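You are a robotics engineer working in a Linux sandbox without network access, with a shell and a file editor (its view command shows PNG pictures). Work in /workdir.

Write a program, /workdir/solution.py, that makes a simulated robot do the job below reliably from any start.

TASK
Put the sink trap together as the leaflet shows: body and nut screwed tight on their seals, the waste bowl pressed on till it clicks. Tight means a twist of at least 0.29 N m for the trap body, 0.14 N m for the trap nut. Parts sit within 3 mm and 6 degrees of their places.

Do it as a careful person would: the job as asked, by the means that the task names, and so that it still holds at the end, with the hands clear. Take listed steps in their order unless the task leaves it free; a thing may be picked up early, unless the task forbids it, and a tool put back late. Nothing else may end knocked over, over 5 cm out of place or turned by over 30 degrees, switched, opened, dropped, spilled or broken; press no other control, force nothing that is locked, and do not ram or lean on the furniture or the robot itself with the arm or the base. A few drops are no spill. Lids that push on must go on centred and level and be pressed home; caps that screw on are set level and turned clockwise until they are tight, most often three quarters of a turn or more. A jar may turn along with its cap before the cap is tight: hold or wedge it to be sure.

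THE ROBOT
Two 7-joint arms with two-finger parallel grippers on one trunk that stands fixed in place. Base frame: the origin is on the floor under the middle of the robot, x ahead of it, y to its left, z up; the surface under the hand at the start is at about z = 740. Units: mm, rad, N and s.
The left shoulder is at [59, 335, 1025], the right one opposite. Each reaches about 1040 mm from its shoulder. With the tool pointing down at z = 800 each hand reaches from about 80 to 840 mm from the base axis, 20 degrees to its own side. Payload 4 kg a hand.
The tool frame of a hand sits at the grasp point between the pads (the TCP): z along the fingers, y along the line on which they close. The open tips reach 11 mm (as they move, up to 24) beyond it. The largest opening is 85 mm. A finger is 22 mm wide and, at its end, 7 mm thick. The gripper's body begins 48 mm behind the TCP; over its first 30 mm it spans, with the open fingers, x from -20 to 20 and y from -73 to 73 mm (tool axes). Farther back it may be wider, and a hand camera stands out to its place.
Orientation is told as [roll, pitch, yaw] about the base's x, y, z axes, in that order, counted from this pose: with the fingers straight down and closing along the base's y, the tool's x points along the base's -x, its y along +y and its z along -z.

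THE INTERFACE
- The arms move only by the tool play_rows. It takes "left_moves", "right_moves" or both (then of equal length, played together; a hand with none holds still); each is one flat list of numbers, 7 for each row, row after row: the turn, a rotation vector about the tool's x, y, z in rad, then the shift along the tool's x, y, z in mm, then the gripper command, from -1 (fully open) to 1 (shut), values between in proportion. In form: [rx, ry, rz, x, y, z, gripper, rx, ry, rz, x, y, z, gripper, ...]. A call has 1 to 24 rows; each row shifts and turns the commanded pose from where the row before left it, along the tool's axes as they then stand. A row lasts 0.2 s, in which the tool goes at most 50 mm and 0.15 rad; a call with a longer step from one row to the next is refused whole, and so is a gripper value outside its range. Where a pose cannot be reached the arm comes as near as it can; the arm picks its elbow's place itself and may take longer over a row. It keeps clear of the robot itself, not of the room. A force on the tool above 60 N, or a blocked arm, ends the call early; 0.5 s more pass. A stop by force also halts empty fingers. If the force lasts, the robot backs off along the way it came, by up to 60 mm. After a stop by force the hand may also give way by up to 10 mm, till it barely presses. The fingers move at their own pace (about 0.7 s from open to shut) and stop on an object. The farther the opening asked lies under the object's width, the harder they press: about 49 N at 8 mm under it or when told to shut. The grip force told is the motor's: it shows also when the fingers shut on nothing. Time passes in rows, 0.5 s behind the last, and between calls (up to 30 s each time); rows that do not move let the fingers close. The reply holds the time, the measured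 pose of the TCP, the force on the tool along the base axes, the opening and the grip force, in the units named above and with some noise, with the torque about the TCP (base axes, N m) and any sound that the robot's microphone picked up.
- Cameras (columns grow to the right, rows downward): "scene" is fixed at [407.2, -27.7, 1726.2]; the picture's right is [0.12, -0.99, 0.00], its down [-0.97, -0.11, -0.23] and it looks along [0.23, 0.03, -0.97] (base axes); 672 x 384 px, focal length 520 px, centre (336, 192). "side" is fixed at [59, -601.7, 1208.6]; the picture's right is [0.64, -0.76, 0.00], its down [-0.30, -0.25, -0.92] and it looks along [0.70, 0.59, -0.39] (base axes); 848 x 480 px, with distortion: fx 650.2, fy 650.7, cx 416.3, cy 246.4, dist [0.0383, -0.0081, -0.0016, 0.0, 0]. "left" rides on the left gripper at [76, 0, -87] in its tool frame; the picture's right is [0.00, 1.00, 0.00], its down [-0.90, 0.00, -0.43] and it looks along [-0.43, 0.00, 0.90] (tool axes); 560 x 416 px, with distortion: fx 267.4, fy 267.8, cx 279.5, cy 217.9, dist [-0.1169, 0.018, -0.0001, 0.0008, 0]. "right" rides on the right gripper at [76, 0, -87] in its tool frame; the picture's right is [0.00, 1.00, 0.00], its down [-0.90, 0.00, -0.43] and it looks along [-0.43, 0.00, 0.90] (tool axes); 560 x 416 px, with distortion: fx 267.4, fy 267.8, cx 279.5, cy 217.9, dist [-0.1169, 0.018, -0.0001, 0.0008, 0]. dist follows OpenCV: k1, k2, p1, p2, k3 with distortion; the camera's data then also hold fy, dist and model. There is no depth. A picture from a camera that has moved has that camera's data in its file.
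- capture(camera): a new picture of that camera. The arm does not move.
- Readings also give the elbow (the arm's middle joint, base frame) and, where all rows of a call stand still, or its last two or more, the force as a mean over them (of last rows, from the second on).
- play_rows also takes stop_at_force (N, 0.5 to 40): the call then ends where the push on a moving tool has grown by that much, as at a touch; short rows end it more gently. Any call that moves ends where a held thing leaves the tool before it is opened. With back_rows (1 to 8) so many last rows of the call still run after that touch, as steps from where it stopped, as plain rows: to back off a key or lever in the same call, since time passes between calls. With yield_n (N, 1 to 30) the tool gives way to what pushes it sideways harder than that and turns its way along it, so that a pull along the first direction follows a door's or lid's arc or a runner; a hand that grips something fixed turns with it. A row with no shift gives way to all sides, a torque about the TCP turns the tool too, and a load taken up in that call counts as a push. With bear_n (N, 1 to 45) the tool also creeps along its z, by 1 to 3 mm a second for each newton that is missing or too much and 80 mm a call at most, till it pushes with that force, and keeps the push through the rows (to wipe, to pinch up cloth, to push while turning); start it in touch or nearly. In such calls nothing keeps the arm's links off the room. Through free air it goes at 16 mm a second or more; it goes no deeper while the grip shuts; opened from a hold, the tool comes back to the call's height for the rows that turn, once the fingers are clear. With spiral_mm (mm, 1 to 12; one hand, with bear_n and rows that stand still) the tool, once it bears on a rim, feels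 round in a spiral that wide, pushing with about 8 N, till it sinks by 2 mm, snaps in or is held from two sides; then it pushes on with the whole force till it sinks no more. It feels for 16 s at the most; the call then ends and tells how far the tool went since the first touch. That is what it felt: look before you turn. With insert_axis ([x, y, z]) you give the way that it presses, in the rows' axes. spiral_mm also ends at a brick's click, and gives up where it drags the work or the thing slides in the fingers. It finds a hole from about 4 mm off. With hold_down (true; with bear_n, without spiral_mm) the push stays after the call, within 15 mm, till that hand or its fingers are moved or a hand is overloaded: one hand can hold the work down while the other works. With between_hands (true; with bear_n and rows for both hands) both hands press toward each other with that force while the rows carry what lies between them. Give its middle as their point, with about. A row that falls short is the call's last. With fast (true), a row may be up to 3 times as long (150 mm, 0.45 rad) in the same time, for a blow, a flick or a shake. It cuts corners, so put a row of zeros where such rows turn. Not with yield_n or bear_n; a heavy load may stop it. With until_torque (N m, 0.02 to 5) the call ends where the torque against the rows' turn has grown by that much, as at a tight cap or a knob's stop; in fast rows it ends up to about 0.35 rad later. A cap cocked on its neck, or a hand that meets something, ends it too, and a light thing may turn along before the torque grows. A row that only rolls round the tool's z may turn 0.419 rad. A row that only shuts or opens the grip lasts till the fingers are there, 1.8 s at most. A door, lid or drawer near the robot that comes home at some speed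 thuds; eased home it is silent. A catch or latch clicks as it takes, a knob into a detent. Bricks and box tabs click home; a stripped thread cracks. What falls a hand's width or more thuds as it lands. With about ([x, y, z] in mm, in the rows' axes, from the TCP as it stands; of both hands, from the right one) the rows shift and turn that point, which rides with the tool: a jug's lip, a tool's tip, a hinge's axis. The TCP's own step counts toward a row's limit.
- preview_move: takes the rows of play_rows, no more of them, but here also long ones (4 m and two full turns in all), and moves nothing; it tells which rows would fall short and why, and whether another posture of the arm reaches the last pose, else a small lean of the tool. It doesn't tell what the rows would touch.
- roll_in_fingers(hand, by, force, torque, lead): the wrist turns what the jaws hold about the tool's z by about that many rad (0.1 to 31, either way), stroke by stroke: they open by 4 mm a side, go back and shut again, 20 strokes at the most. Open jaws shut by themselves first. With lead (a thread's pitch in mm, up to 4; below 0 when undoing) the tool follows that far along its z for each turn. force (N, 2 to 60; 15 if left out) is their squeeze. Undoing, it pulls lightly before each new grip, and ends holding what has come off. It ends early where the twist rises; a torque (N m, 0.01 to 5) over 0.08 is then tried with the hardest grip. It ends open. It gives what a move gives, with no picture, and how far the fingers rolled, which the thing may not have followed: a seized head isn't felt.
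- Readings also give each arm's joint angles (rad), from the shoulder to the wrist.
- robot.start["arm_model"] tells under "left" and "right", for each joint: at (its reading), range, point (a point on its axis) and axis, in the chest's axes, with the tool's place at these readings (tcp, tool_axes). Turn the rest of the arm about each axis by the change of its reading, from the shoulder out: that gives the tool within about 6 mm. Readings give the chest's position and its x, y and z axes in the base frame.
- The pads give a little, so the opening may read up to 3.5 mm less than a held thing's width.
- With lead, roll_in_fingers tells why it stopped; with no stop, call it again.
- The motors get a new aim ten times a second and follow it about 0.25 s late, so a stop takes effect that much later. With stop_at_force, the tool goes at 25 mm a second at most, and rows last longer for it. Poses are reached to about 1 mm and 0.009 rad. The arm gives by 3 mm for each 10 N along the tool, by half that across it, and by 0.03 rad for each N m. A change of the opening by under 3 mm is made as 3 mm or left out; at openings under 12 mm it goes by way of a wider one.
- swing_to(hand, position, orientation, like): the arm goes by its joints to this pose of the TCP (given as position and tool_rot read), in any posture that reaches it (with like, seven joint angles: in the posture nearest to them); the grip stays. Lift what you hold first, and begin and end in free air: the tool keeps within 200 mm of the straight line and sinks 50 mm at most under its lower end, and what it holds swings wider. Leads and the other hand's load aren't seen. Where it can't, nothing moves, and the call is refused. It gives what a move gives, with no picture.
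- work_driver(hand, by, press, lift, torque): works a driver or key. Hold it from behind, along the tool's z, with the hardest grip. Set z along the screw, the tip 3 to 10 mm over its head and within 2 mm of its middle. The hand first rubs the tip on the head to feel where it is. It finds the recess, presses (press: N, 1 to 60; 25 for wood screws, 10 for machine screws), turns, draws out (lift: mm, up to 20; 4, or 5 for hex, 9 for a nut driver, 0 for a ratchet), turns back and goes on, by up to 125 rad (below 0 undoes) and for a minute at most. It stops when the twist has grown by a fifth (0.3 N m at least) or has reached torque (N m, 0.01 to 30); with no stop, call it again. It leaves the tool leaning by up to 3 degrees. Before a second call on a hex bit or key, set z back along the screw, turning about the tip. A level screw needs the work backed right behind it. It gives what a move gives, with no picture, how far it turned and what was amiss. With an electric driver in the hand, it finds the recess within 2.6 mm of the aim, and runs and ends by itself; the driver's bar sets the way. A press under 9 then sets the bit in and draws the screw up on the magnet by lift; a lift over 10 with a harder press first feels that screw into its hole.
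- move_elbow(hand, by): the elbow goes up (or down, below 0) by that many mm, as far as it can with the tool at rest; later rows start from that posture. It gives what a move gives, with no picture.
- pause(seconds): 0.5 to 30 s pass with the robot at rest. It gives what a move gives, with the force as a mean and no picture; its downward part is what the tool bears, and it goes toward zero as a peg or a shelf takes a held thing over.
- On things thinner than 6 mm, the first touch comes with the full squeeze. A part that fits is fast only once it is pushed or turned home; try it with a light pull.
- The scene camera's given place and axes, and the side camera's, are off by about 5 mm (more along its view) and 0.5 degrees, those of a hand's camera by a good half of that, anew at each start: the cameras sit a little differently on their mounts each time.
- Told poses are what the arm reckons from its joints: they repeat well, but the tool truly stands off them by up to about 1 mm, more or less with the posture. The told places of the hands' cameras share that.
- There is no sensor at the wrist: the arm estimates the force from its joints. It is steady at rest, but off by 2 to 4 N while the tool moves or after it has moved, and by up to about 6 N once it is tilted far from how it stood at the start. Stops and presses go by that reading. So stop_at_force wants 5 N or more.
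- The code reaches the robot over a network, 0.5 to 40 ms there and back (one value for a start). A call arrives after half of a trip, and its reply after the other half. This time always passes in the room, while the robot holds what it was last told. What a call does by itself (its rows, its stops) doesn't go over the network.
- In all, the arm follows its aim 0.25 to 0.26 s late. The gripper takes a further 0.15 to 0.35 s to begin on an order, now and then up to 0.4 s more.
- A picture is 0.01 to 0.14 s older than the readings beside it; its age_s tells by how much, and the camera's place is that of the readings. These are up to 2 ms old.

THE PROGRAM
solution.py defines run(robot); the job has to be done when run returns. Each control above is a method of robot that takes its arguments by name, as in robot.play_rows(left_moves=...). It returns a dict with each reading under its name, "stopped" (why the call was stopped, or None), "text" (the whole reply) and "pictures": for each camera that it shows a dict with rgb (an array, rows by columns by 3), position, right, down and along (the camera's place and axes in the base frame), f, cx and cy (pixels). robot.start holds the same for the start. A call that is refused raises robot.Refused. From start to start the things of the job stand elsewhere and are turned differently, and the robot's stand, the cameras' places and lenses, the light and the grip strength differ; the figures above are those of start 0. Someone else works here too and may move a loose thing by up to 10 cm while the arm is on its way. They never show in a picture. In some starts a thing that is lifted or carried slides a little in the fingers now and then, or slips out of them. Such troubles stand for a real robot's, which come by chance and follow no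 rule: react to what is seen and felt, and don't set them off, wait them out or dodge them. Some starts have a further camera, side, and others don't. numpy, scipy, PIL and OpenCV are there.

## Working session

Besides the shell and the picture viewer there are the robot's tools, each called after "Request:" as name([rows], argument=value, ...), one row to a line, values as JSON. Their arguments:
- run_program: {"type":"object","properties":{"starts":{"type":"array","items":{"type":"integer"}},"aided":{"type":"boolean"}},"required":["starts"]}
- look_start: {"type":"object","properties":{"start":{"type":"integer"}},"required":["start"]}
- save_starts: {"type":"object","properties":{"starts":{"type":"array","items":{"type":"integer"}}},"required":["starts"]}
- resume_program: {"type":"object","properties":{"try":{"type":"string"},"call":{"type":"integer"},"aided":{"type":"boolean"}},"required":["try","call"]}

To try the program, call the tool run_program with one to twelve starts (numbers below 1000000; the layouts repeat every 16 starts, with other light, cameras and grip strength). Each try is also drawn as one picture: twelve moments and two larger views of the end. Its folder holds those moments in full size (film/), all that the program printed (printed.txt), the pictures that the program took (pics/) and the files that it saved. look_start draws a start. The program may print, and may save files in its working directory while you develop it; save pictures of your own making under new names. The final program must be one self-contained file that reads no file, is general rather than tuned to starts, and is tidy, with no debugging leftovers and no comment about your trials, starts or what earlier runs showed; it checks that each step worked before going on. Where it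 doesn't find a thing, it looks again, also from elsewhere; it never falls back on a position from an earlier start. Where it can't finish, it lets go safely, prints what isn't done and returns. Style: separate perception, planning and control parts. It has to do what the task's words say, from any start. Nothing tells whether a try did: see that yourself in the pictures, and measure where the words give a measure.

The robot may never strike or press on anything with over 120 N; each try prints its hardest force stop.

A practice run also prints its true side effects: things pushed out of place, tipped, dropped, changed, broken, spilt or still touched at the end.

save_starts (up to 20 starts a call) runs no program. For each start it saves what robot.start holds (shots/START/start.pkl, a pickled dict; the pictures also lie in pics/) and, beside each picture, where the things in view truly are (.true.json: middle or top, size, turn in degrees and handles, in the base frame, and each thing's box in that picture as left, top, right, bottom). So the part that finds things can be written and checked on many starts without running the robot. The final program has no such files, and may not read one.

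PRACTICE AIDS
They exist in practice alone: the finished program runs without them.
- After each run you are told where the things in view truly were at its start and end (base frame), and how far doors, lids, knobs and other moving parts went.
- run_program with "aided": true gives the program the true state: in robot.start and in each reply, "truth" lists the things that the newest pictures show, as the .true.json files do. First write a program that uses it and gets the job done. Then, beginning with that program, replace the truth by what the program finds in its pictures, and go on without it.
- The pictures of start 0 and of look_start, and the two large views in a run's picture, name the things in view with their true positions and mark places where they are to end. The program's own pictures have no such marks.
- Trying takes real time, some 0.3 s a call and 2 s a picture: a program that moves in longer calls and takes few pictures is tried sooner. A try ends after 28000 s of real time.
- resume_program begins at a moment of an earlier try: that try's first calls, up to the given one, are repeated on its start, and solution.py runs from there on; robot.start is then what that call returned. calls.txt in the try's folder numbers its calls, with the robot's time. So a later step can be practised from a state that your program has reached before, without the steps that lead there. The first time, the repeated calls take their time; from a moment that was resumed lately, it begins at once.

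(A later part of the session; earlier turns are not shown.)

```bash
cd /workdir; cat src/30_vision.py src/35_find.py
```

```text
# ======================================================================================
# Perception: fitting the models to pictures
# ======================================================================================

WOOD = np.array([0.66, 0.52, 0.355])

Edges = namedtuple("Edges", "local normals weights")


def ramp(value, zero, one):
    return np.clip((value - zero) / (one - zero), 0, 1)


class View:
    """A picture, its camera (whose place may be off by about slack), and the hands in it."""

    def __init__(self, picture, hands=(), slack=2.0):
        self.camera = Pose(picture["position"], np.column_stack([picture[k] for k in ("right", "down", "along")]))
        self.focal = np.array([picture["f"], picture.get("fy", picture["f"])], float)
        self.centre = np.array([picture["cx"], picture["cy"]], float)
        self.distortion = picture.get("dist", [0.0] * 5)
        self.hands, self.slack = list(hands), slack
        self.rgb = cv2.GaussianBlur(np.asarray(picture["rgb"], np.float32), (0, 0), 0.7)
        self.fields = {}

    def remounted(self, error):
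        """The same view with the camera shifted and turned in its own axes."""
        view = copy.copy(self)
        view.camera = self.camera @ Pose(error[:3], turn(error[3:]))
        return view

    def project(self, points):
        local = self.camera.to_local(points)
        depth = np.maximum(local[..., 2], 1e-3)
        x, y = np.clip(local[..., 0] / depth, -2, 2), np.clip(local[..., 1] / depth, -2, 2)
        k1, k2, p1, p2, k3 = self.distortion
        r2 = x * x + y * y
        radial = 1 + r2 * (k1 + r2 * (k2 + r2 * k3))
        bent = np.stack([x * radial + 2 * p1 * x * y + p2 * (r2 + 2 * x * x),
                         y * radial + p1 * (r2 + 2 * y * y) + 2 * p2 * x * y], axis=-1)
        return self.centre + self.focal * bent

    def shows(self, points, others=()):
        """Which points lie in the picture and are hidden by neither a hand nor the other things."""
        uv = self.project(points)
        seen = np.all((uv > 4) & (uv < np.array(self.rgb.shape[1::-1]) - 5), axis=1)
        for thing in [*self.hands, *others]:
            if seen.any():
                seen[seen] = ~thing.hides(points[seen], self.camera.p)
        return seen

    def edges(self, placed, others=()):
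        """The visible edge points of a placed part, with their outward normals in the picture."""
        contour = placed.part.contour(placed.pose.to_local(self.camera.p))
        contour = select(contour, self.shows(placed.pose.to_world(contour.points), [placed, *others]))
        uv, along, out = (self.project(placed.pose.to_world(contour.points + step))
                          for step in (0, contour.tangents, contour.outward))
        along, out = along - uv, out - uv
        normals = unit(along[:, ::-1] * [1, -1])
        normals *= np.where(np.sum(normals * out, axis=1) < 0, -1, 1)[:, None]
        lengths = np.linalg.norm(along, axis=1)
        return Edges(contour.points, normals, contour.weights * lengths / lengths.max(initial=1e-9))

    def channels(self, tone):
        """The picture in which parts of this tone have their clearest edges."""
        if tone not in ("red", "blue"):
            return self.rgb
        if tone not in self.fields:
            r, g, b = cv2.split(self.rgb)
            excess = r - 2 * g + b if tone == "red" else b - r
            self.fields[tone] = np.maximum(excess, 0)[..., None]
        return self.fields[tone]

    def likeness(self, tone):
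        """How well each pixel matches a tone, with the table's wood as the reference for the light."""
        if "balanced" not in self.fields:
            pixels = self.rgb[::4, ::4].reshape(-1, 3)
            r, g, b = pixels.T
            wood = (r > 1.08 * g) & (r < 1.8 * g) & (g > 1.12 * b)
            light = np.median(pixels[wood], axis=0) / WOOD if wood.mean() > 0.05 else 2 * pixels.mean(axis=0)
            self.fields["balanced"] = self.rgb / light.astype(np.float32)
        if ("likeness", tone) not in self.fields:
            r, g, b = cv2.split(self.fields["balanced"] + 0.02)
            red, blue, bright = np.log(r / g), np.log(b / g), (r + g + b) / 3
            neutral = ramp(blue - red, -0.5, -0.35) * ramp(blue - red, 0.6, 0.4)
            self.fields["likeness", tone] = {
                "red": ramp(red + 0.5 * blue, 0.25, 0.5),
                "blue": ramp(blue - red, 0.3, 0.6),
                "black": ramp(bright, 0.3, 0.2),
                "white": neutral * ramp(bright, 0.33, 0.55),
                "grey": neutral * ramp(bright, 0.12, 0.25) * ramp(bright, 1.0, 0.7),
                "steel": neutral * ramp(bright, 0.12, 0.25),
                "any": ramp(blue - red, -0.55, -0.4)}[tone].astype(np.float32)
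        return self.fields["likeness", tone]

    def contrast_floor(self):
        """The slope per pixel that counts as a half-certain edge, by the local brightness."""
        if "floor" not in self.fields:
            self.fields["floor"] = 1.5 + 0.03 * cv2.blur(self.rgb.mean(axis=2), (5, 5))
        return self.fields["floor"]

    def orientation_field(self, tone, blur):
        """Edge certainty times the doubled edge direction, smoothed by this many pixels."""
        key = (tone if tone in ("red", "blue") else None, blur)
        if key not in self.fields:
            image = self.channels(tone)
            gx, gy = (cv2.Sobel(image, cv2.CV_32F, *d, scale=0.125).reshape(image.shape) for d in ((1, 0), (0, 1)))
            field = np.dstack([np.mean(gx * gx - gy * gy, axis=2), np.mean(2 * gx * gy, axis=2)])
            power = np.linalg.norm(field, axis=2) + (1.5 * self.contrast_floor()) ** 2
            self.fields[key] = cv2.GaussianBlur(field / power[..., None], (0, 0), blur)
        return self.fields[key]

    def find_edges(self, tone, uv, normals, reach):
        """For each point, the offset along its normal to the best edge, and that edge's certainty."""
        steps = np.arange(-reach - 1.0, reach + 1.01, 0.5)
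        tangents = normals[:, ::-1] * [1, -1]
        line = uv[:, None] + steps[:, None] * normals[:, None]
        profile = sum(sample(self.channels(tone), line + side * tangents[:, None]) for side in (-1, 0, 1)) / 3
        slope = profile[:, :-2] - profile[:, 2:]
        if tone in ("red", "blue"):
            slope = np.maximum(slope, 0)
        strength = np.sqrt(np.mean(slope ** 2, axis=2))
        left, mid, right = strength[:, :-2], strength[:, 1:-1], strength[:, 2:]
        offsets = steps[2:-2] + 0.25 * np.clip((right - left) / np.maximum(2 * mid - left - right, 1e-6), -1, 1)
        certainty = mid ** 2 / (mid ** 2 + sample(self.contrast_floor(), uv[:, None])[..., 0] ** 2)
        certainty *= (mid >= left) & (mid > right)
        best = np.argmax(certainty * mid ** 0.3 * np.exp(-0.5 * (offsets / reach) ** 2), axis=1)
        rows = np.arange(len(uv))
        return offsets[rows, best], certainty[rows, best]


def sample(image, uv):
    """Bilinear samples of an image at a two-dimensional array of pixel places."""
    values = cv2.remap(image, np.ascontiguousarray(uv, np.float32), None, cv2.INTER_LINEAR)
    return values.reshape(*uv.shape[:2], -1)


def refine(scene, sigma, reaches):
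    """Adjust parameters until the models' edges lie on the pictures' edges.

    scene(x) lists (view, placed part, other things) for the parameters x, which are held to zero
    with the spreads in sigma. Each round looks for edges within the next of the reaches, in pixels.
    """
    sigma = np.array(sigma, float)
    x = np.zeros(len(sigma))
    for reach in reaches:
        items = scene(x)
        edges = [view.edges(placed, others) for view, placed, others in items]

        def across(items):
            return np.concatenate([np.sum(view.project(placed.pose.to_world(e.local)) * e.normals, axis=1)
                                   for (view, placed, _), e in zip(items, edges)])

        hits = [view.find_edges(placed.part.tone, view.project(placed.pose.to_world(e.local)), e.normals, reach)
                for (view, placed, _), e in zip(items, edges) if len(e.local)]
        if not hits:
            break
        offsets, certainty = map(np.concatenate, zip(*hits))
        trust = certainty * np.concatenate([e.weights for e in edges])
        here = across(items)
        jacobian = np.column_stack([(across(scene(x + step)) - here) / step.sum() for step in np.diag(sigma * 1e-3)])
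        step = np.zeros(len(x))
        for _ in range(6):
            weights = trust / (1 + ((offsets - jacobian @ step) / (0.3 * reach)) ** 2) ** 2
            information = jacobian.T @ (weights[:, None] * jacobian) + np.diag(sigma ** -2.0)
            step = np.linalg.solve(information, jacobian.T @ (weights * offsets) - x / sigma ** 2)
        x += step
    return x


def support(views, placed, others=()):
    """The share of a part's visible edges that the pictures confirm."""
    confirmed = total = 0.0
    for view in views:
        edges = view.edges(placed, others)
        if len(edges.local):
            uv = view.project(placed.pose.to_world(edges.local))
            offsets, certainty = view.find_edges(placed.part.tone, uv, edges.normals, 2)
            confirmed += np.sum(edges.weights * certainty * np.exp(-(offsets / 1.2) ** 2))
            total += np.sum(edges.weights)
    return confirmed / (total + 6.0)


def tone_match(views, placed, others=()):
    """How well the visible surface of a placed part matches the part's tone."""
    skin, values = placed.skin, [0.0]
    for view in views:
        points = skin[view.shows(skin, [placed, *others])]
        if len(points):
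            values.extend(sample(view.likeness(placed.part.tone), view.project(points)[None]).ravel())
    return float(np.mean(values))


def scan(views, placed, shifts, others=(), blur=1.2, stride=1):
    """How well the pictures' edges run along the part's, for each of many shifts of the part."""
    score, total = np.zeros(len(shifts)), 10.0 / stride
    for view in views:
        edges = select(view.edges(placed, others), slice(None, None, stride))
        if len(edges.local):
            uv = view.project(placed.pose.to_world(edges.local) + shifts[:, None])
            nx, ny = edges.normals.T
            wanted = np.column_stack([nx * nx - ny * ny, 2 * nx * ny]) * edges.weights[:, None]
            score += np.einsum("spk,pk->s", sample(view.orientation_field(placed.part.tone, blur), uv), wanted)
            total += edges.weights.sum()
    return score / total


def grid(*spans, step):
    """Shifts on a grid, each span being a vector that reaches from the middle to one end."""
    shifts = np.zeros((1, 3))
    for span in np.array(spans, float):
        count = int(round(np.linalg.norm(span) / step))
        line = np.outer(np.arange(-count, count + 1) / max(count, 1), span)
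        shifts = (shifts[:, None] + line).reshape(-1, 3)
    return shifts


# ======================================================================================
# Perception: finding and measuring parts
# ======================================================================================

Sighting = namedtuple("Sighting", "placed score")
NO_SHIFT = np.zeros((1, 3))


def spun(placed, angle):
    return Placed(placed.part, placed.pose.turned(angle * placed.pose.axis))


def nudged(placed, x, frame):
    """The part shifted by x[:3] and tipped by x[3:5] in a frame, and spun by x[5] about its axis."""
    pose = spun(placed, x[5]).pose.turned(frame.R @ [x[3], x[4], 0.0], frame.p)
    return Placed(placed.part, pose.shifted(frame.R @ x[:3]))


def spin_freedom(part):
    return 0.2 if part.has_spout else 1e-4


def rate(views, placed, others):
    """A sighting of a placed part, scored by its edges and its tone."""
    edges = support(views, placed, others)
    return Sighting(placed, edges * ramp(tone_match(views, placed, others), 0.15, 0.55))


def fit(views, things, sigma, others=(), reaches=(4, 3, 2, 2)):
    """Sightings of the parts that things(x) places, with x and the cameras' places fitted."""
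    count = len(sigma)

    def cameras(x):
        return [view.remounted([*shift, 0, 0, 0]) for view, shift in zip(views, x[count:].reshape(-1, 3))]

    def with_others(x):
        placed = things(x[:count])
        return [(one, [*others, *(rest for rest in placed if rest is not one)]) for one in placed]

    sigma = [*sigma, *np.repeat([view.slack for view in views], 3)]
    x = refine(lambda x: [(view, *thing) for view in cameras(x) for thing in with_others(x)], sigma, reaches)
    return [rate(cameras(x), *thing) for thing in with_others(x)]


def best_of(views, guesses, shifts, others=(), penalty=0.0):
    """The best fitting of several guesses at each of many shifts; later guesses pay a penalty each."""
    best, best_score = None, -np.inf
    for rank, guess in enumerate(guesses):
        scores = scan(views, guess, shifts, others) - penalty * rank
        if scores.max() > best_score:
            best, best_score = Placed(guess.part, guess.pose.shifted(shifts[np.argmax(scores)])), scores.max()
    return best


def with_spout_found(views, placed, others=()):
    if not placed.part.has_spout:
        return placed
    spout = Placed(Part("spout", "any", *spout_pieces(placed.part)), placed.pose)
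    angles = np.linspace(-np.pi, np.pi, 60, endpoint=False)
    scores = [scan(views, spun(spout, angle), NO_SHIFT, others)[0] for angle in angles]
    return spun(placed, angles[np.argmax(scores)])


def spout_pieces(part):
    """The piece that carries the spout and the spout, which is all that shows how the part is turned."""
    index = next(i for i, (_, pose) in enumerate(part.pieces) if pose.tilt > 1)
    return part.pieces[0][0], part.pieces[max(index - 1, 1):index + 1]


def measure(views, guess, others=(), lift=3.0):
    """Fit a resting part: free on its support and within about lift of its height."""
    frame = Pose(guess.pose.p)
    sigma = [4, 4, lift, 1e-4, 1e-4, spin_freedom(guess.part)]
    return fit(views, lambda x: [nudged(guess, x, frame)], sigma, others)[0]


def find_near(views, guess, others=(), reach=15.0, lift=3.0, turned=True):
    """A sighting of a resting part within reach of a guess; unless turned, it points about as guessed."""
    rough = best_of(views, [guess], grid([reach, 0, 0], [0, reach, 0], step=1.5), others)
    return measure(views, with_spout_found(views, rough, others) if turned else rough, others, lift)


def overlaps(part, middles, others):
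    """Which of these middles would put the part inside one of the other placed parts."""
    inside = np.zeros(len(middles), bool)
    for other in others:
        inside |= np.linalg.norm((middles - other.middle)[:, :2], axis=1) < 0.8 * other.part.radius + 0.5 * part.radius
    return inside


def search(views, model, bounds, others=(), keep=5, cell=20.0):
    """Sightings, best first, of a part that rests like the model within bounds (x0, x1, y0, y1)."""
    shifts = grid([cell, 0, 0], [0, cell, 0], step=2.0)
    probes = model.skin[::max(1, len(model.skin) // 40)] - model.pose.p * [1, 1, 0]
    peaks = []
    for x in np.arange(bounds[0] + cell, bounds[1] + cell, 2 * cell):
        for y in np.arange(bounds[2] + cell, bounds[3] + cell, 2 * cell):
            placed = Placed(model.part, Pose([x, y, model.pose.p[2]], model.pose.R))
            seeing = [view for view in views if view.shows(probes + [x, y, 0]).mean() > 0.6]
            seeing = sorted(seeing, key=lambda view: np.linalg.norm(view.camera.p - placed.middle))[:2]
            if not seeing:
                continue
            tones = np.mean([sample(view.likeness(model.part.tone),
                                    view.project(probes + [x, y, 0] + shifts[:, None])).mean(axis=(1, 2))
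                             for view in seeing], axis=0)
            likely = (tones > 0.3) & ~overlaps(model.part, placed.middle + shifts, others)
            if likely.any():
                scores = scan(seeing, placed, shifts[likely], blur=1.5, stride=2) * ramp(tones[likely], 0.1, 0.6)
                best = np.argmax(scores)
                peaks.append((scores[best], Placed(model.part, placed.pose.shifted(shifts[likely][best])), seeing))
    sightings = []
    for _, placed, seeing in sorted(peaks, key=lambda peak: -peak[0]):
        if len(sightings) < keep and all(np.linalg.norm(placed.middle - s.placed.middle) > 12 for s in sightings):
            sightings.append(measure(seeing, with_spout_found(seeing, placed, others), others))
    return sorted(sightings, key=lambda s: -s.score)


def rough_in_hand(views, held, tool, others=()):
    """Where a held part roughly is, given that it may have slid or swung between the pads."""
    pads = tool.advanced(10.0)
    guesses = [nudged(held, [0, 0, 0, 0, swing, 0], pads) for swing in (0, 0.08, -0.08, 0.18, -0.18, 0.3, -0.3)]
    shifts = grid(6 * tool.R[:, 0], 8 * tool.axis, step=1.0) + 5 * tool.axis
    return best_of(views, guesses, shifts, others, penalty=0.008)


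def in_hand_freedom(part):
    return [2.0, 0.6, 2.0, 0.03 if part in SEALS else 0.008, 0.04, spin_freedom(part)]


def find_in_hand(views, held, tool, others=()):
    rough, pads = rough_in_hand(views, held, tool, others), tool.advanced(10.0)
    return fit(views, lambda x: [nudged(rough, x, pads)], in_hand_freedom(held.part), others)[0]


def find_trap_and_load(views, trap, held, tool):
    """Sightings of the trap and of the part held over it, from one fit so that they agree."""
    held, pads = rough_in_hand(views, held, tool, [trap]), tool.advanced(10.0)
    trap = best_of(views, [trap], grid([8, 0, 0], [0, 8, 0], step=1.0), [held])
    sigma = [3, 3, 0.4, 1e-4, 1e-4, spin_freedom(trap.part)] + in_hand_freedom(held.part)
    return fit(views, lambda x: [nudged(trap, x[:6], Pose(trap.pose.p)), nudged(held, x[6:], pads)], sigma)


def find_trap_and_rider(views, trap, part, askew=False):
    """Sightings of the trap and of a part that sits on it: on its axis, or else askew."""
    trap = best_of(views, [trap], grid([8, 0, 0], [0, 8, 0], step=1.0))
    seated = Placed(part, trap.pose.raised(SEAT[part]))
    guesses, shifts = [seated], np.outer(np.arange(-1.0, trap.part.height - SEAT[part] + 6), UP)
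    if askew or part in SEALS:
        guesses += [Placed(part, seated.pose.turned(tilt * level(heading), seated.middle))
                    for tilt in (0.1, 0.2, 0.34) for heading in np.arange(8) * np.pi / 4]
    if askew:
        shifts = (shifts[::2, None] + grid([8, 0, 0], [0, 8, 0], step=2.0)).reshape(-1, 3)
    rider = best_of(views, guesses, shifts, [trap], penalty=0.001)
    rider = with_spout_found(views, rider, [trap])
    play, lean = (1.5, 0.08) if askew or part in SEALS else (0.5, 0.02)
    sigma = [3, 3, 0.4, 1e-4, 1e-4, spin_freedom(trap.part), play, play, 3, lean, lean, spin_freedom(part)]

    def things(x):
        return [nudged(trap, x[:6], Pose(trap.pose.p)), nudged(rider, x[6:] + [*x[:3], 0, 0, 0], Pose(rider.middle))]

    return fit(views, things, sigma)


def rail_heading(view, seal):
    """The heading of the rails under a seal, from the edges that show through it."""
    points = seal.pose.p + grid([20, 0, 0], [0, 20, 0], step=1.0)
    points = points[np.linalg.norm(points - seal.pose.p, axis=1) < seal.part.radius - 7]
    grey = view.rgb.mean(axis=2)
    gx, gy = (sample(grey, view.project(points + step)[None]).ravel()
              - sample(grey, view.project(points - step)[None]).ravel() for step in 0.7 * np.eye(3)[:2])
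    return 0.5 * np.arctan2(np.sum(2 * gx * gy), np.sum(gx * gx - gy * gy)) + np.pi / 2


def calibrate(views, cup):
    """How a hand's camera sits on its mount, from its views of the standing cup from several sides."""
    def scene(x):
        return [(view.remounted(x[:6]), Placed(CUP, cup.pose.shifted([x[6], x[7], 0] + shift)), ())
                for view, shift in zip(views, x[8:].reshape(-1, 3))]

    x = refine(scene, [2.0] * 3 + [0.004] * 3 + [3.0] * 2 + [0.2] * 3 * len(views), (12, 9, 6, 4, 3, 2, 2))
    return x[:6], min(support([view], placed) for view, placed, _ in scene(x))
```

```bash
cd /workdir; cat src/40_control.py src/50_plan.py
```

```text
# ======================================================================================
# Control
# ======================================================================================

OPEN = 85.0
SHUT = 0.0
MAX_ROWS = 24
ROW_TURN = 0.14


class Trouble(Exception):
    """A step went otherwise than planned; it has to be taken up again from what is then seen."""


class Lost(Trouble):
    """The part that a hand was holding is no longer in its fingers."""


class Rig:
    """The robot's interface, with its latest readings and the sounds that it has heard."""

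    def __init__(self, robot):
        self.robot, self.readings, self.sounds = robot, robot.start, []
        self.left, self.right = Arm(self, "left"), Arm(self, "right")
        self.arms = (self.left, self.right)

    def call(self, control, **arguments):
        try:
            reply = getattr(self.robot, control)(**arguments)
        except self.robot.Refused as refusal:
            raise Trouble(f"{control} was refused: {refusal}") from None
        if "left_position" in reply:
            self.readings = reply
        self.sounds += re.findall(r"heard: (.*)", reply.get("text", ""))
        return reply

    def other(self, arm):
        return self.right if arm is self.left else self.left


class Arm:
    """One arm, its gripper and its camera."""

    def __init__(self, rig, side):
        self.rig, self.side = rig, side
        self.sign = 1.0 if side == "left" else -1.0
        self.aim = self.pose
        self.opening = min(self.gap, OPEN) if self.reading("grip_force") < 5 else SHUT
        self.mounting = None
        self.load = None

    def reading(self, name):
        return np.array(self.rig.readings[f"{self.side}_{name}"], float)

    @property
    def pose(self):
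        R = Rotation.from_euler("xyz", self.reading("tool_rot")).as_matrix()
        return Pose(self.reading("position"), R @ FINGERS_DOWN)

    @property
    def gap(self):
        return float(self.reading("finger_gap"))

    @property
    def gripper(self):
        return Gripper(self.pose, min(self.gap, OPEN))

    @property
    def held(self):
        return self.load.carried_by(self.pose)

    @property
    def points_down(self):
        return self.pose.axis[2] < -0.6

    def yaw_of(self, pose):
        """A downward pose's yaw, counted within the range that this wrist can roll through."""
        middle = 2.35 * self.sign
        return middle + wrap(heading_of(pose.R[:, 1]) - np.pi / 2 - middle)

    def look(self, slack=0.1):
        picture = self.rig.call("capture", camera=self.side)["pictures"][self.side]
        hands = [arm.gripper for arm in self.rig.arms]
        if self.mounting is None:
            return View(picture, hands)
        return View(picture, hands, slack).remounted(self.mounting)

    def play(self, steps, **options):
        """Play steps, each a pose in the frame of the one before. Returns why it stopped, if it did."""
        command = 1 - 2 * self.opening / OPEN
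        rows = [round(float(v), 6) for step in steps for v in (*rotvec_of(step.R), *step.p, command)]
        reply = self.rig.call("play_rows", **{f"{self.side}_moves": rows}, **options)
        for row in np.reshape(rows, (-1, 7)):
            self.aim = self.aim @ Pose(row[3:6], turn(row[:3]))
        self._trim_aim(fully=bool(reply["stopped"]) or "bear_n" in options)
        if "left the tool" in (reply["stopped"] or "") and self.load:
            raise Lost(f"the {self.load.part.name} slipped out of the fingers")
        if "out of reach" in reply["text"]:
            self.aim = self.pose
            raise Trouble(f"the {self.side} hand does not reach where it should")
        return reply["stopped"]

    def _trim_aim(self, fully):
        """Draw the reckoned aim toward the measured pose, which takes out steady errors."""
        error = self.aim.inverse() @ self.pose
        share = 1.0 if fully else 0.4 if np.linalg.norm(error.p) < 2 else 0.9
        self.aim = self.aim @ Pose(share * error.p, turn(share * rotvec_of(error.R)))

    def line(self, start, goal, speed, eased=True):
        """Steps along a straight line, at up to speed mm a row."""
        downward = max(start.axis[2], goal.axis[2]) < -0.6
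        yaw = self.yaw_of(goal) - self.yaw_of(start) if downward else 0.0
        rest = rotvec_of(start.R.T @ turn(-yaw * UP) @ goal.R)
        length = np.linalg.norm(goal.p - start.p)
        count = max(length / speed, (abs(yaw) + np.linalg.norm(rest)) / ROW_TURN)
        count = max(1, int(np.ceil(max(np.pi / 2 * count, np.sqrt(length / speed) * 3) if eased else count)))
        shares = np.linspace(0, 1, count + 1)
        if eased:
            shares = (1 - np.cos(np.pi * shares)) / 2
        poses = [Pose(start.p + s * (goal.p - start.p), turn(s * yaw * UP) @ start.R @ turn(s * rest)) for s in shares]
        return [a.inverse() @ b for a, b in zip(poses, poses[1:])]

    def move(self, *goals, speed=45.0):
        """Go through free air by way of these poses."""
        steps = [step for a, b in zip((self.aim, *goals), goals) for step in self.line(a, b, speed)]
        for batch in np.array_split(np.arange(len(steps)), np.ceil(len(steps) / MAX_ROWS)):
            stopped = self.play([steps[i] for i in batch])
            if stopped:
                raise Trouble(f"the {self.side} arm was stopped: {stopped}")

    def settle(self, goal, tolerance=0.4, speed=20.0):
        """Go to a pose and correct what is left across the tool's axis."""
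        for attempt in range(7):
            self.move(goal.advanced(-0.9 * (attempt % 2)), speed=speed)
            if np.linalg.norm(goal.to_local(self.pose.p)[:2]) < tolerance:
                break

    def feel(self, goal, force=7.0, speed=5.0):
        """Go slowly toward a pose. Returns whether something was touched on the way."""
        speed = max(speed, np.linalg.norm(goal.p - self.aim.p) / (MAX_ROWS - 0.1))
        return bool(self.play(self.line(self.aim, goal, speed, eased=False), stop_at_force=force))

    def bear(self, force, rows=8, roll=0.0, **options):
        """Push along the tool with this force, rolling clockwise meanwhile. Returns the push reached."""
        self.play([Pose(R=turn(roll / rows * UP))] * rows, bear_n=force, **options)
        return float(-self.reading("wrist_force") @ self.pose.axis)

    def back_off(self, distance):
        """Draw straight back along the tool, which also ends a push."""
        self.move(self.aim.advanced(-distance), speed=20.0)
        self.aim = self.pose

    def roll(self, angle, per_row=0.35, **options):
        """Roll clockwise about the tool's axis."""
        count = max(1, int(np.ceil(abs(angle) / per_row)))
        return self.play([Pose(R=turn(angle / count * UP))] * count, **options)

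    def roll_to(self, yaw, per_row=0.35):
        if abs(self.yaw_of(self.aim) - yaw) > 0.02:
            self.roll(self.yaw_of(self.aim) - yaw, per_row)

    def grip(self, opening):
        """Drive the jaws to an opening and return the opening reached."""
        self.opening = float(np.clip(opening, SHUT, OPEN))
        self.play([Pose()])
        return self.gap

    def screw(self, by, lead, torque):
        """Turn what lies between the jaws, stroke by stroke. Returns whether the twist rose."""
        reply = self.rig.call("roll_in_fingers", hand=self.side, by=by, force=20, lead=lead, torque=torque)
        self.aim, self.opening = self.pose, min(self.gap, OPEN)
        return bool(reply["stopped"])

    def twist(self):
        """The torque on the hand about the upright, at rest."""
        return float(self.reading("wrist_torque")[2])

    def swing(self, goal, posture):
        """Go by the joints to a pose, in the posture nearest to the given one."""
        orientation = Rotation.from_matrix(goal.R @ FINGERS_DOWN).as_euler("xyz")
        self.rig.call("swing_to", hand=self.side, position=goal.p.tolist(), orientation=orientation.tolist(),
                      like=list(posture))
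        self.aim = self.pose
        if np.linalg.norm(self.aim.p - goal.p) > 15:
            raise Trouble(f"the {self.side} arm did not get to its place")


# ======================================================================================
# Planning: grasps and routes
# ======================================================================================

WORK_SPOT = np.array([420.0, 0.0, TABLE])
PARKING_SPOT = np.array([385.0, 140.0, TABLE])
HOVER_HEIGHT = TABLE + 150.0
CARRY_HEIGHT = TRAY_RAILS + 10.0
STROKE = 4.2

# width: across the jaws; squeeze: the opening asked; tips: the fingertips' height over the part's foot.
Grip = namedtuple("Grip", "width squeeze tips")
GRIPS = {CUP: Grip(58.3, SHUT, 20.0), CUP_SEAL: Grip(57.7, 57.3, -6.0), BODY: Grip(40.0, SHUT, 58.5),
         PIPE: Grip(32.0, SHUT, 68.0), PIPE_SEAL: Grip(39.0, 38.6, -6.2), NUT: Grip(50.0, SHUT, 6.0),
         BOWL: Grip(57.6, SHUT, 25.0), STRAINER: Grip(58.9, SHUT, 9.0), STOPPER: Grip(14.0, SHUT, 16.0)}


def approach_gap(part):
    return GRIPS[part].width + (10.0 if part in SEALS else 18.0)


def approach_rise(part):
    """How far over its grasp the hand has to be for the fingertips to clear a part."""
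    return max(part.height - GRIPS[part].tips + 9, 24)


def yaw_along(arm, heading):
    """The handiest yaw at which the jaws close along a heading."""
    return arm.sign * ((arm.sign * (heading - np.pi / 2) + 0.5) % np.pi - 0.5)


def standing(placed):
    """A part as it would stand on the table under where it is."""
    return Placed(placed.part, upright(*placed.middle[:2], TABLE, heading_of(placed.pose.R[:, 0])))


def squared(load):
    """A part, given in the tool's frame, as the pads centre and straighten it when they shut."""
    pads = load.pose.to_world(max(GRIPS[load.part].tips + 5, 0) * UP)
    straight = turn_between(load.pose.axis, unit(load.pose.axis * [1, 0, 1]))
    return Placed(load.part, load.pose.turned(rotvec_of(straight), pads).shifted([0, -pads[1], 0]))


def clearance(bodies, obstacles):
    """The least distance from hands and parts to a list of other hands and parts."""
    centre = np.mean([body.pose.p for body in bodies], axis=0)
    points = np.concatenate([np.zeros((0, 3))] + [thing.skin for thing in obstacles])
    points = points[np.linalg.norm((points - centre)[:, :2], axis=1) < 150]
    return min(body.clearance(points) for body in bodies)


def grasp_pose(placed, yaw):
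    """The tool pose that takes a standing part, with the fingertips clear of what it stands on."""
    grip = GRIPS[placed.part]
    floor = TABLE if placed.pose.p[2] < TABLE + 2.5 else TRAY_FLOOR
    pads = Pose(placed.pose.to_world(max(grip.tips + 5, 0) * UP))
    tips = max(pads.p[2] + min(grip.tips, -5), floor + 0.9)
    return pointing_down(pads.at_height(tips + fingertip_reach(grip.width)).p, yaw)


def plan_grasp(placed, yaws, obstacles):
    """The grasp with the least yaw among those that leave room round the hand."""
    def merit(yaw):
        grasp = grasp_pose(placed, yaw)
        room = min(clearance([Gripper(grasp.raised(z), approach_gap(placed.part))], obstacles) for z in (0, 30))
        return min(room, 12.0) - 1.5 * abs(yaw)

    return grasp_pose(placed, max(yaws, key=merit))


def plan_route(arm, goal, lowest, obstacles, margin=10.0):
    """Poses that lead to a goal, no higher than the things on the way make necessary.

    The way is a staircase over the straight line, starting at the height lowest; it ends with
    a step down where the goal lies lower.
    """
    start = arm.aim
    yaws = arm.yaw_of(start), arm.yaw_of(goal)
    count = 2 + int(np.linalg.norm((goal.p - start.p)[:2]) / 15)

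    def room(pose):
        return clearance([Gripper(pose, arm.gap)] + ([arm.load.carried_by(pose)] if arm.load else []), obstacles)

    def on_line(share, z):
        blend = rotvec_of(turn((yaws[0] - yaws[1]) * UP) @ goal.R @ start.R.T)
        R = turn(share * (yaws[1] - yaws[0]) * UP) @ turn(share * blend) @ start.R
        return Pose(start.p + share * (goal.p - start.p), R).at_height(z)

    height = max(lowest, start.p[2])
    margin = min(margin, room(goal) - 1, room(on_line(0, height)) - 1)
    shares, corners = np.linspace(0, 1, count), [on_line(0, height)]
    for before, share in zip(shares, shares[1:]):
        if room(on_line(share, height)) >= margin:
            continue
        if goal.p[2] > height and np.linalg.norm((on_line(share, 0).p - goal.p)[:2]) < 130:
            needed = goal.p[2]
        else:
            needed = height
        rest = shares[(shares >= share) & (shares <= share + 6 / count)]
        while min(room(on_line(s, needed)) for s in rest) < margin and needed < TABLE + 330:
            needed += 15.0
        corners += [on_line(before, height), on_line(before, needed)]
        height = needed
    corners += [on_line(1, height), goal]
    previous = [start, *corners]
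    return [b for a, b in zip(previous, corners) if np.linalg.norm(a.p - b.p) > 1.0] or [goal]


def tool_for(load, foot, tool):
    """The tool pose, near a given one, that brings a held part's foot to a point with the part upright."""
    R = turn_between(tool.R @ load.pose.axis, UP) @ tool.R
    return Pose(foot - R @ load.pose.p, R)


def watch_pose(arm, trap):
    """Where a hand stands to see the trap from its own side."""
    height = max(90.0, trap.part.height - 50)
    return pointing_sideways(trap.pose.p + [0, 115 * arm.sign, height], -arm.sign * np.pi / 2, 0.15)


def cup_vice_pose(arm, trap):
    return pointing_sideways(trap.pose.p + 24.5 * UP, -arm.sign * np.pi / 2, np.radians(27)).advanced(-5)


def barrel_vice_pose(arm, trap):
    return pointing_sideways(trap.pose.p + 77 * UP, -arm.sign * np.pi / 2, 0.05).advanced(-8)
```

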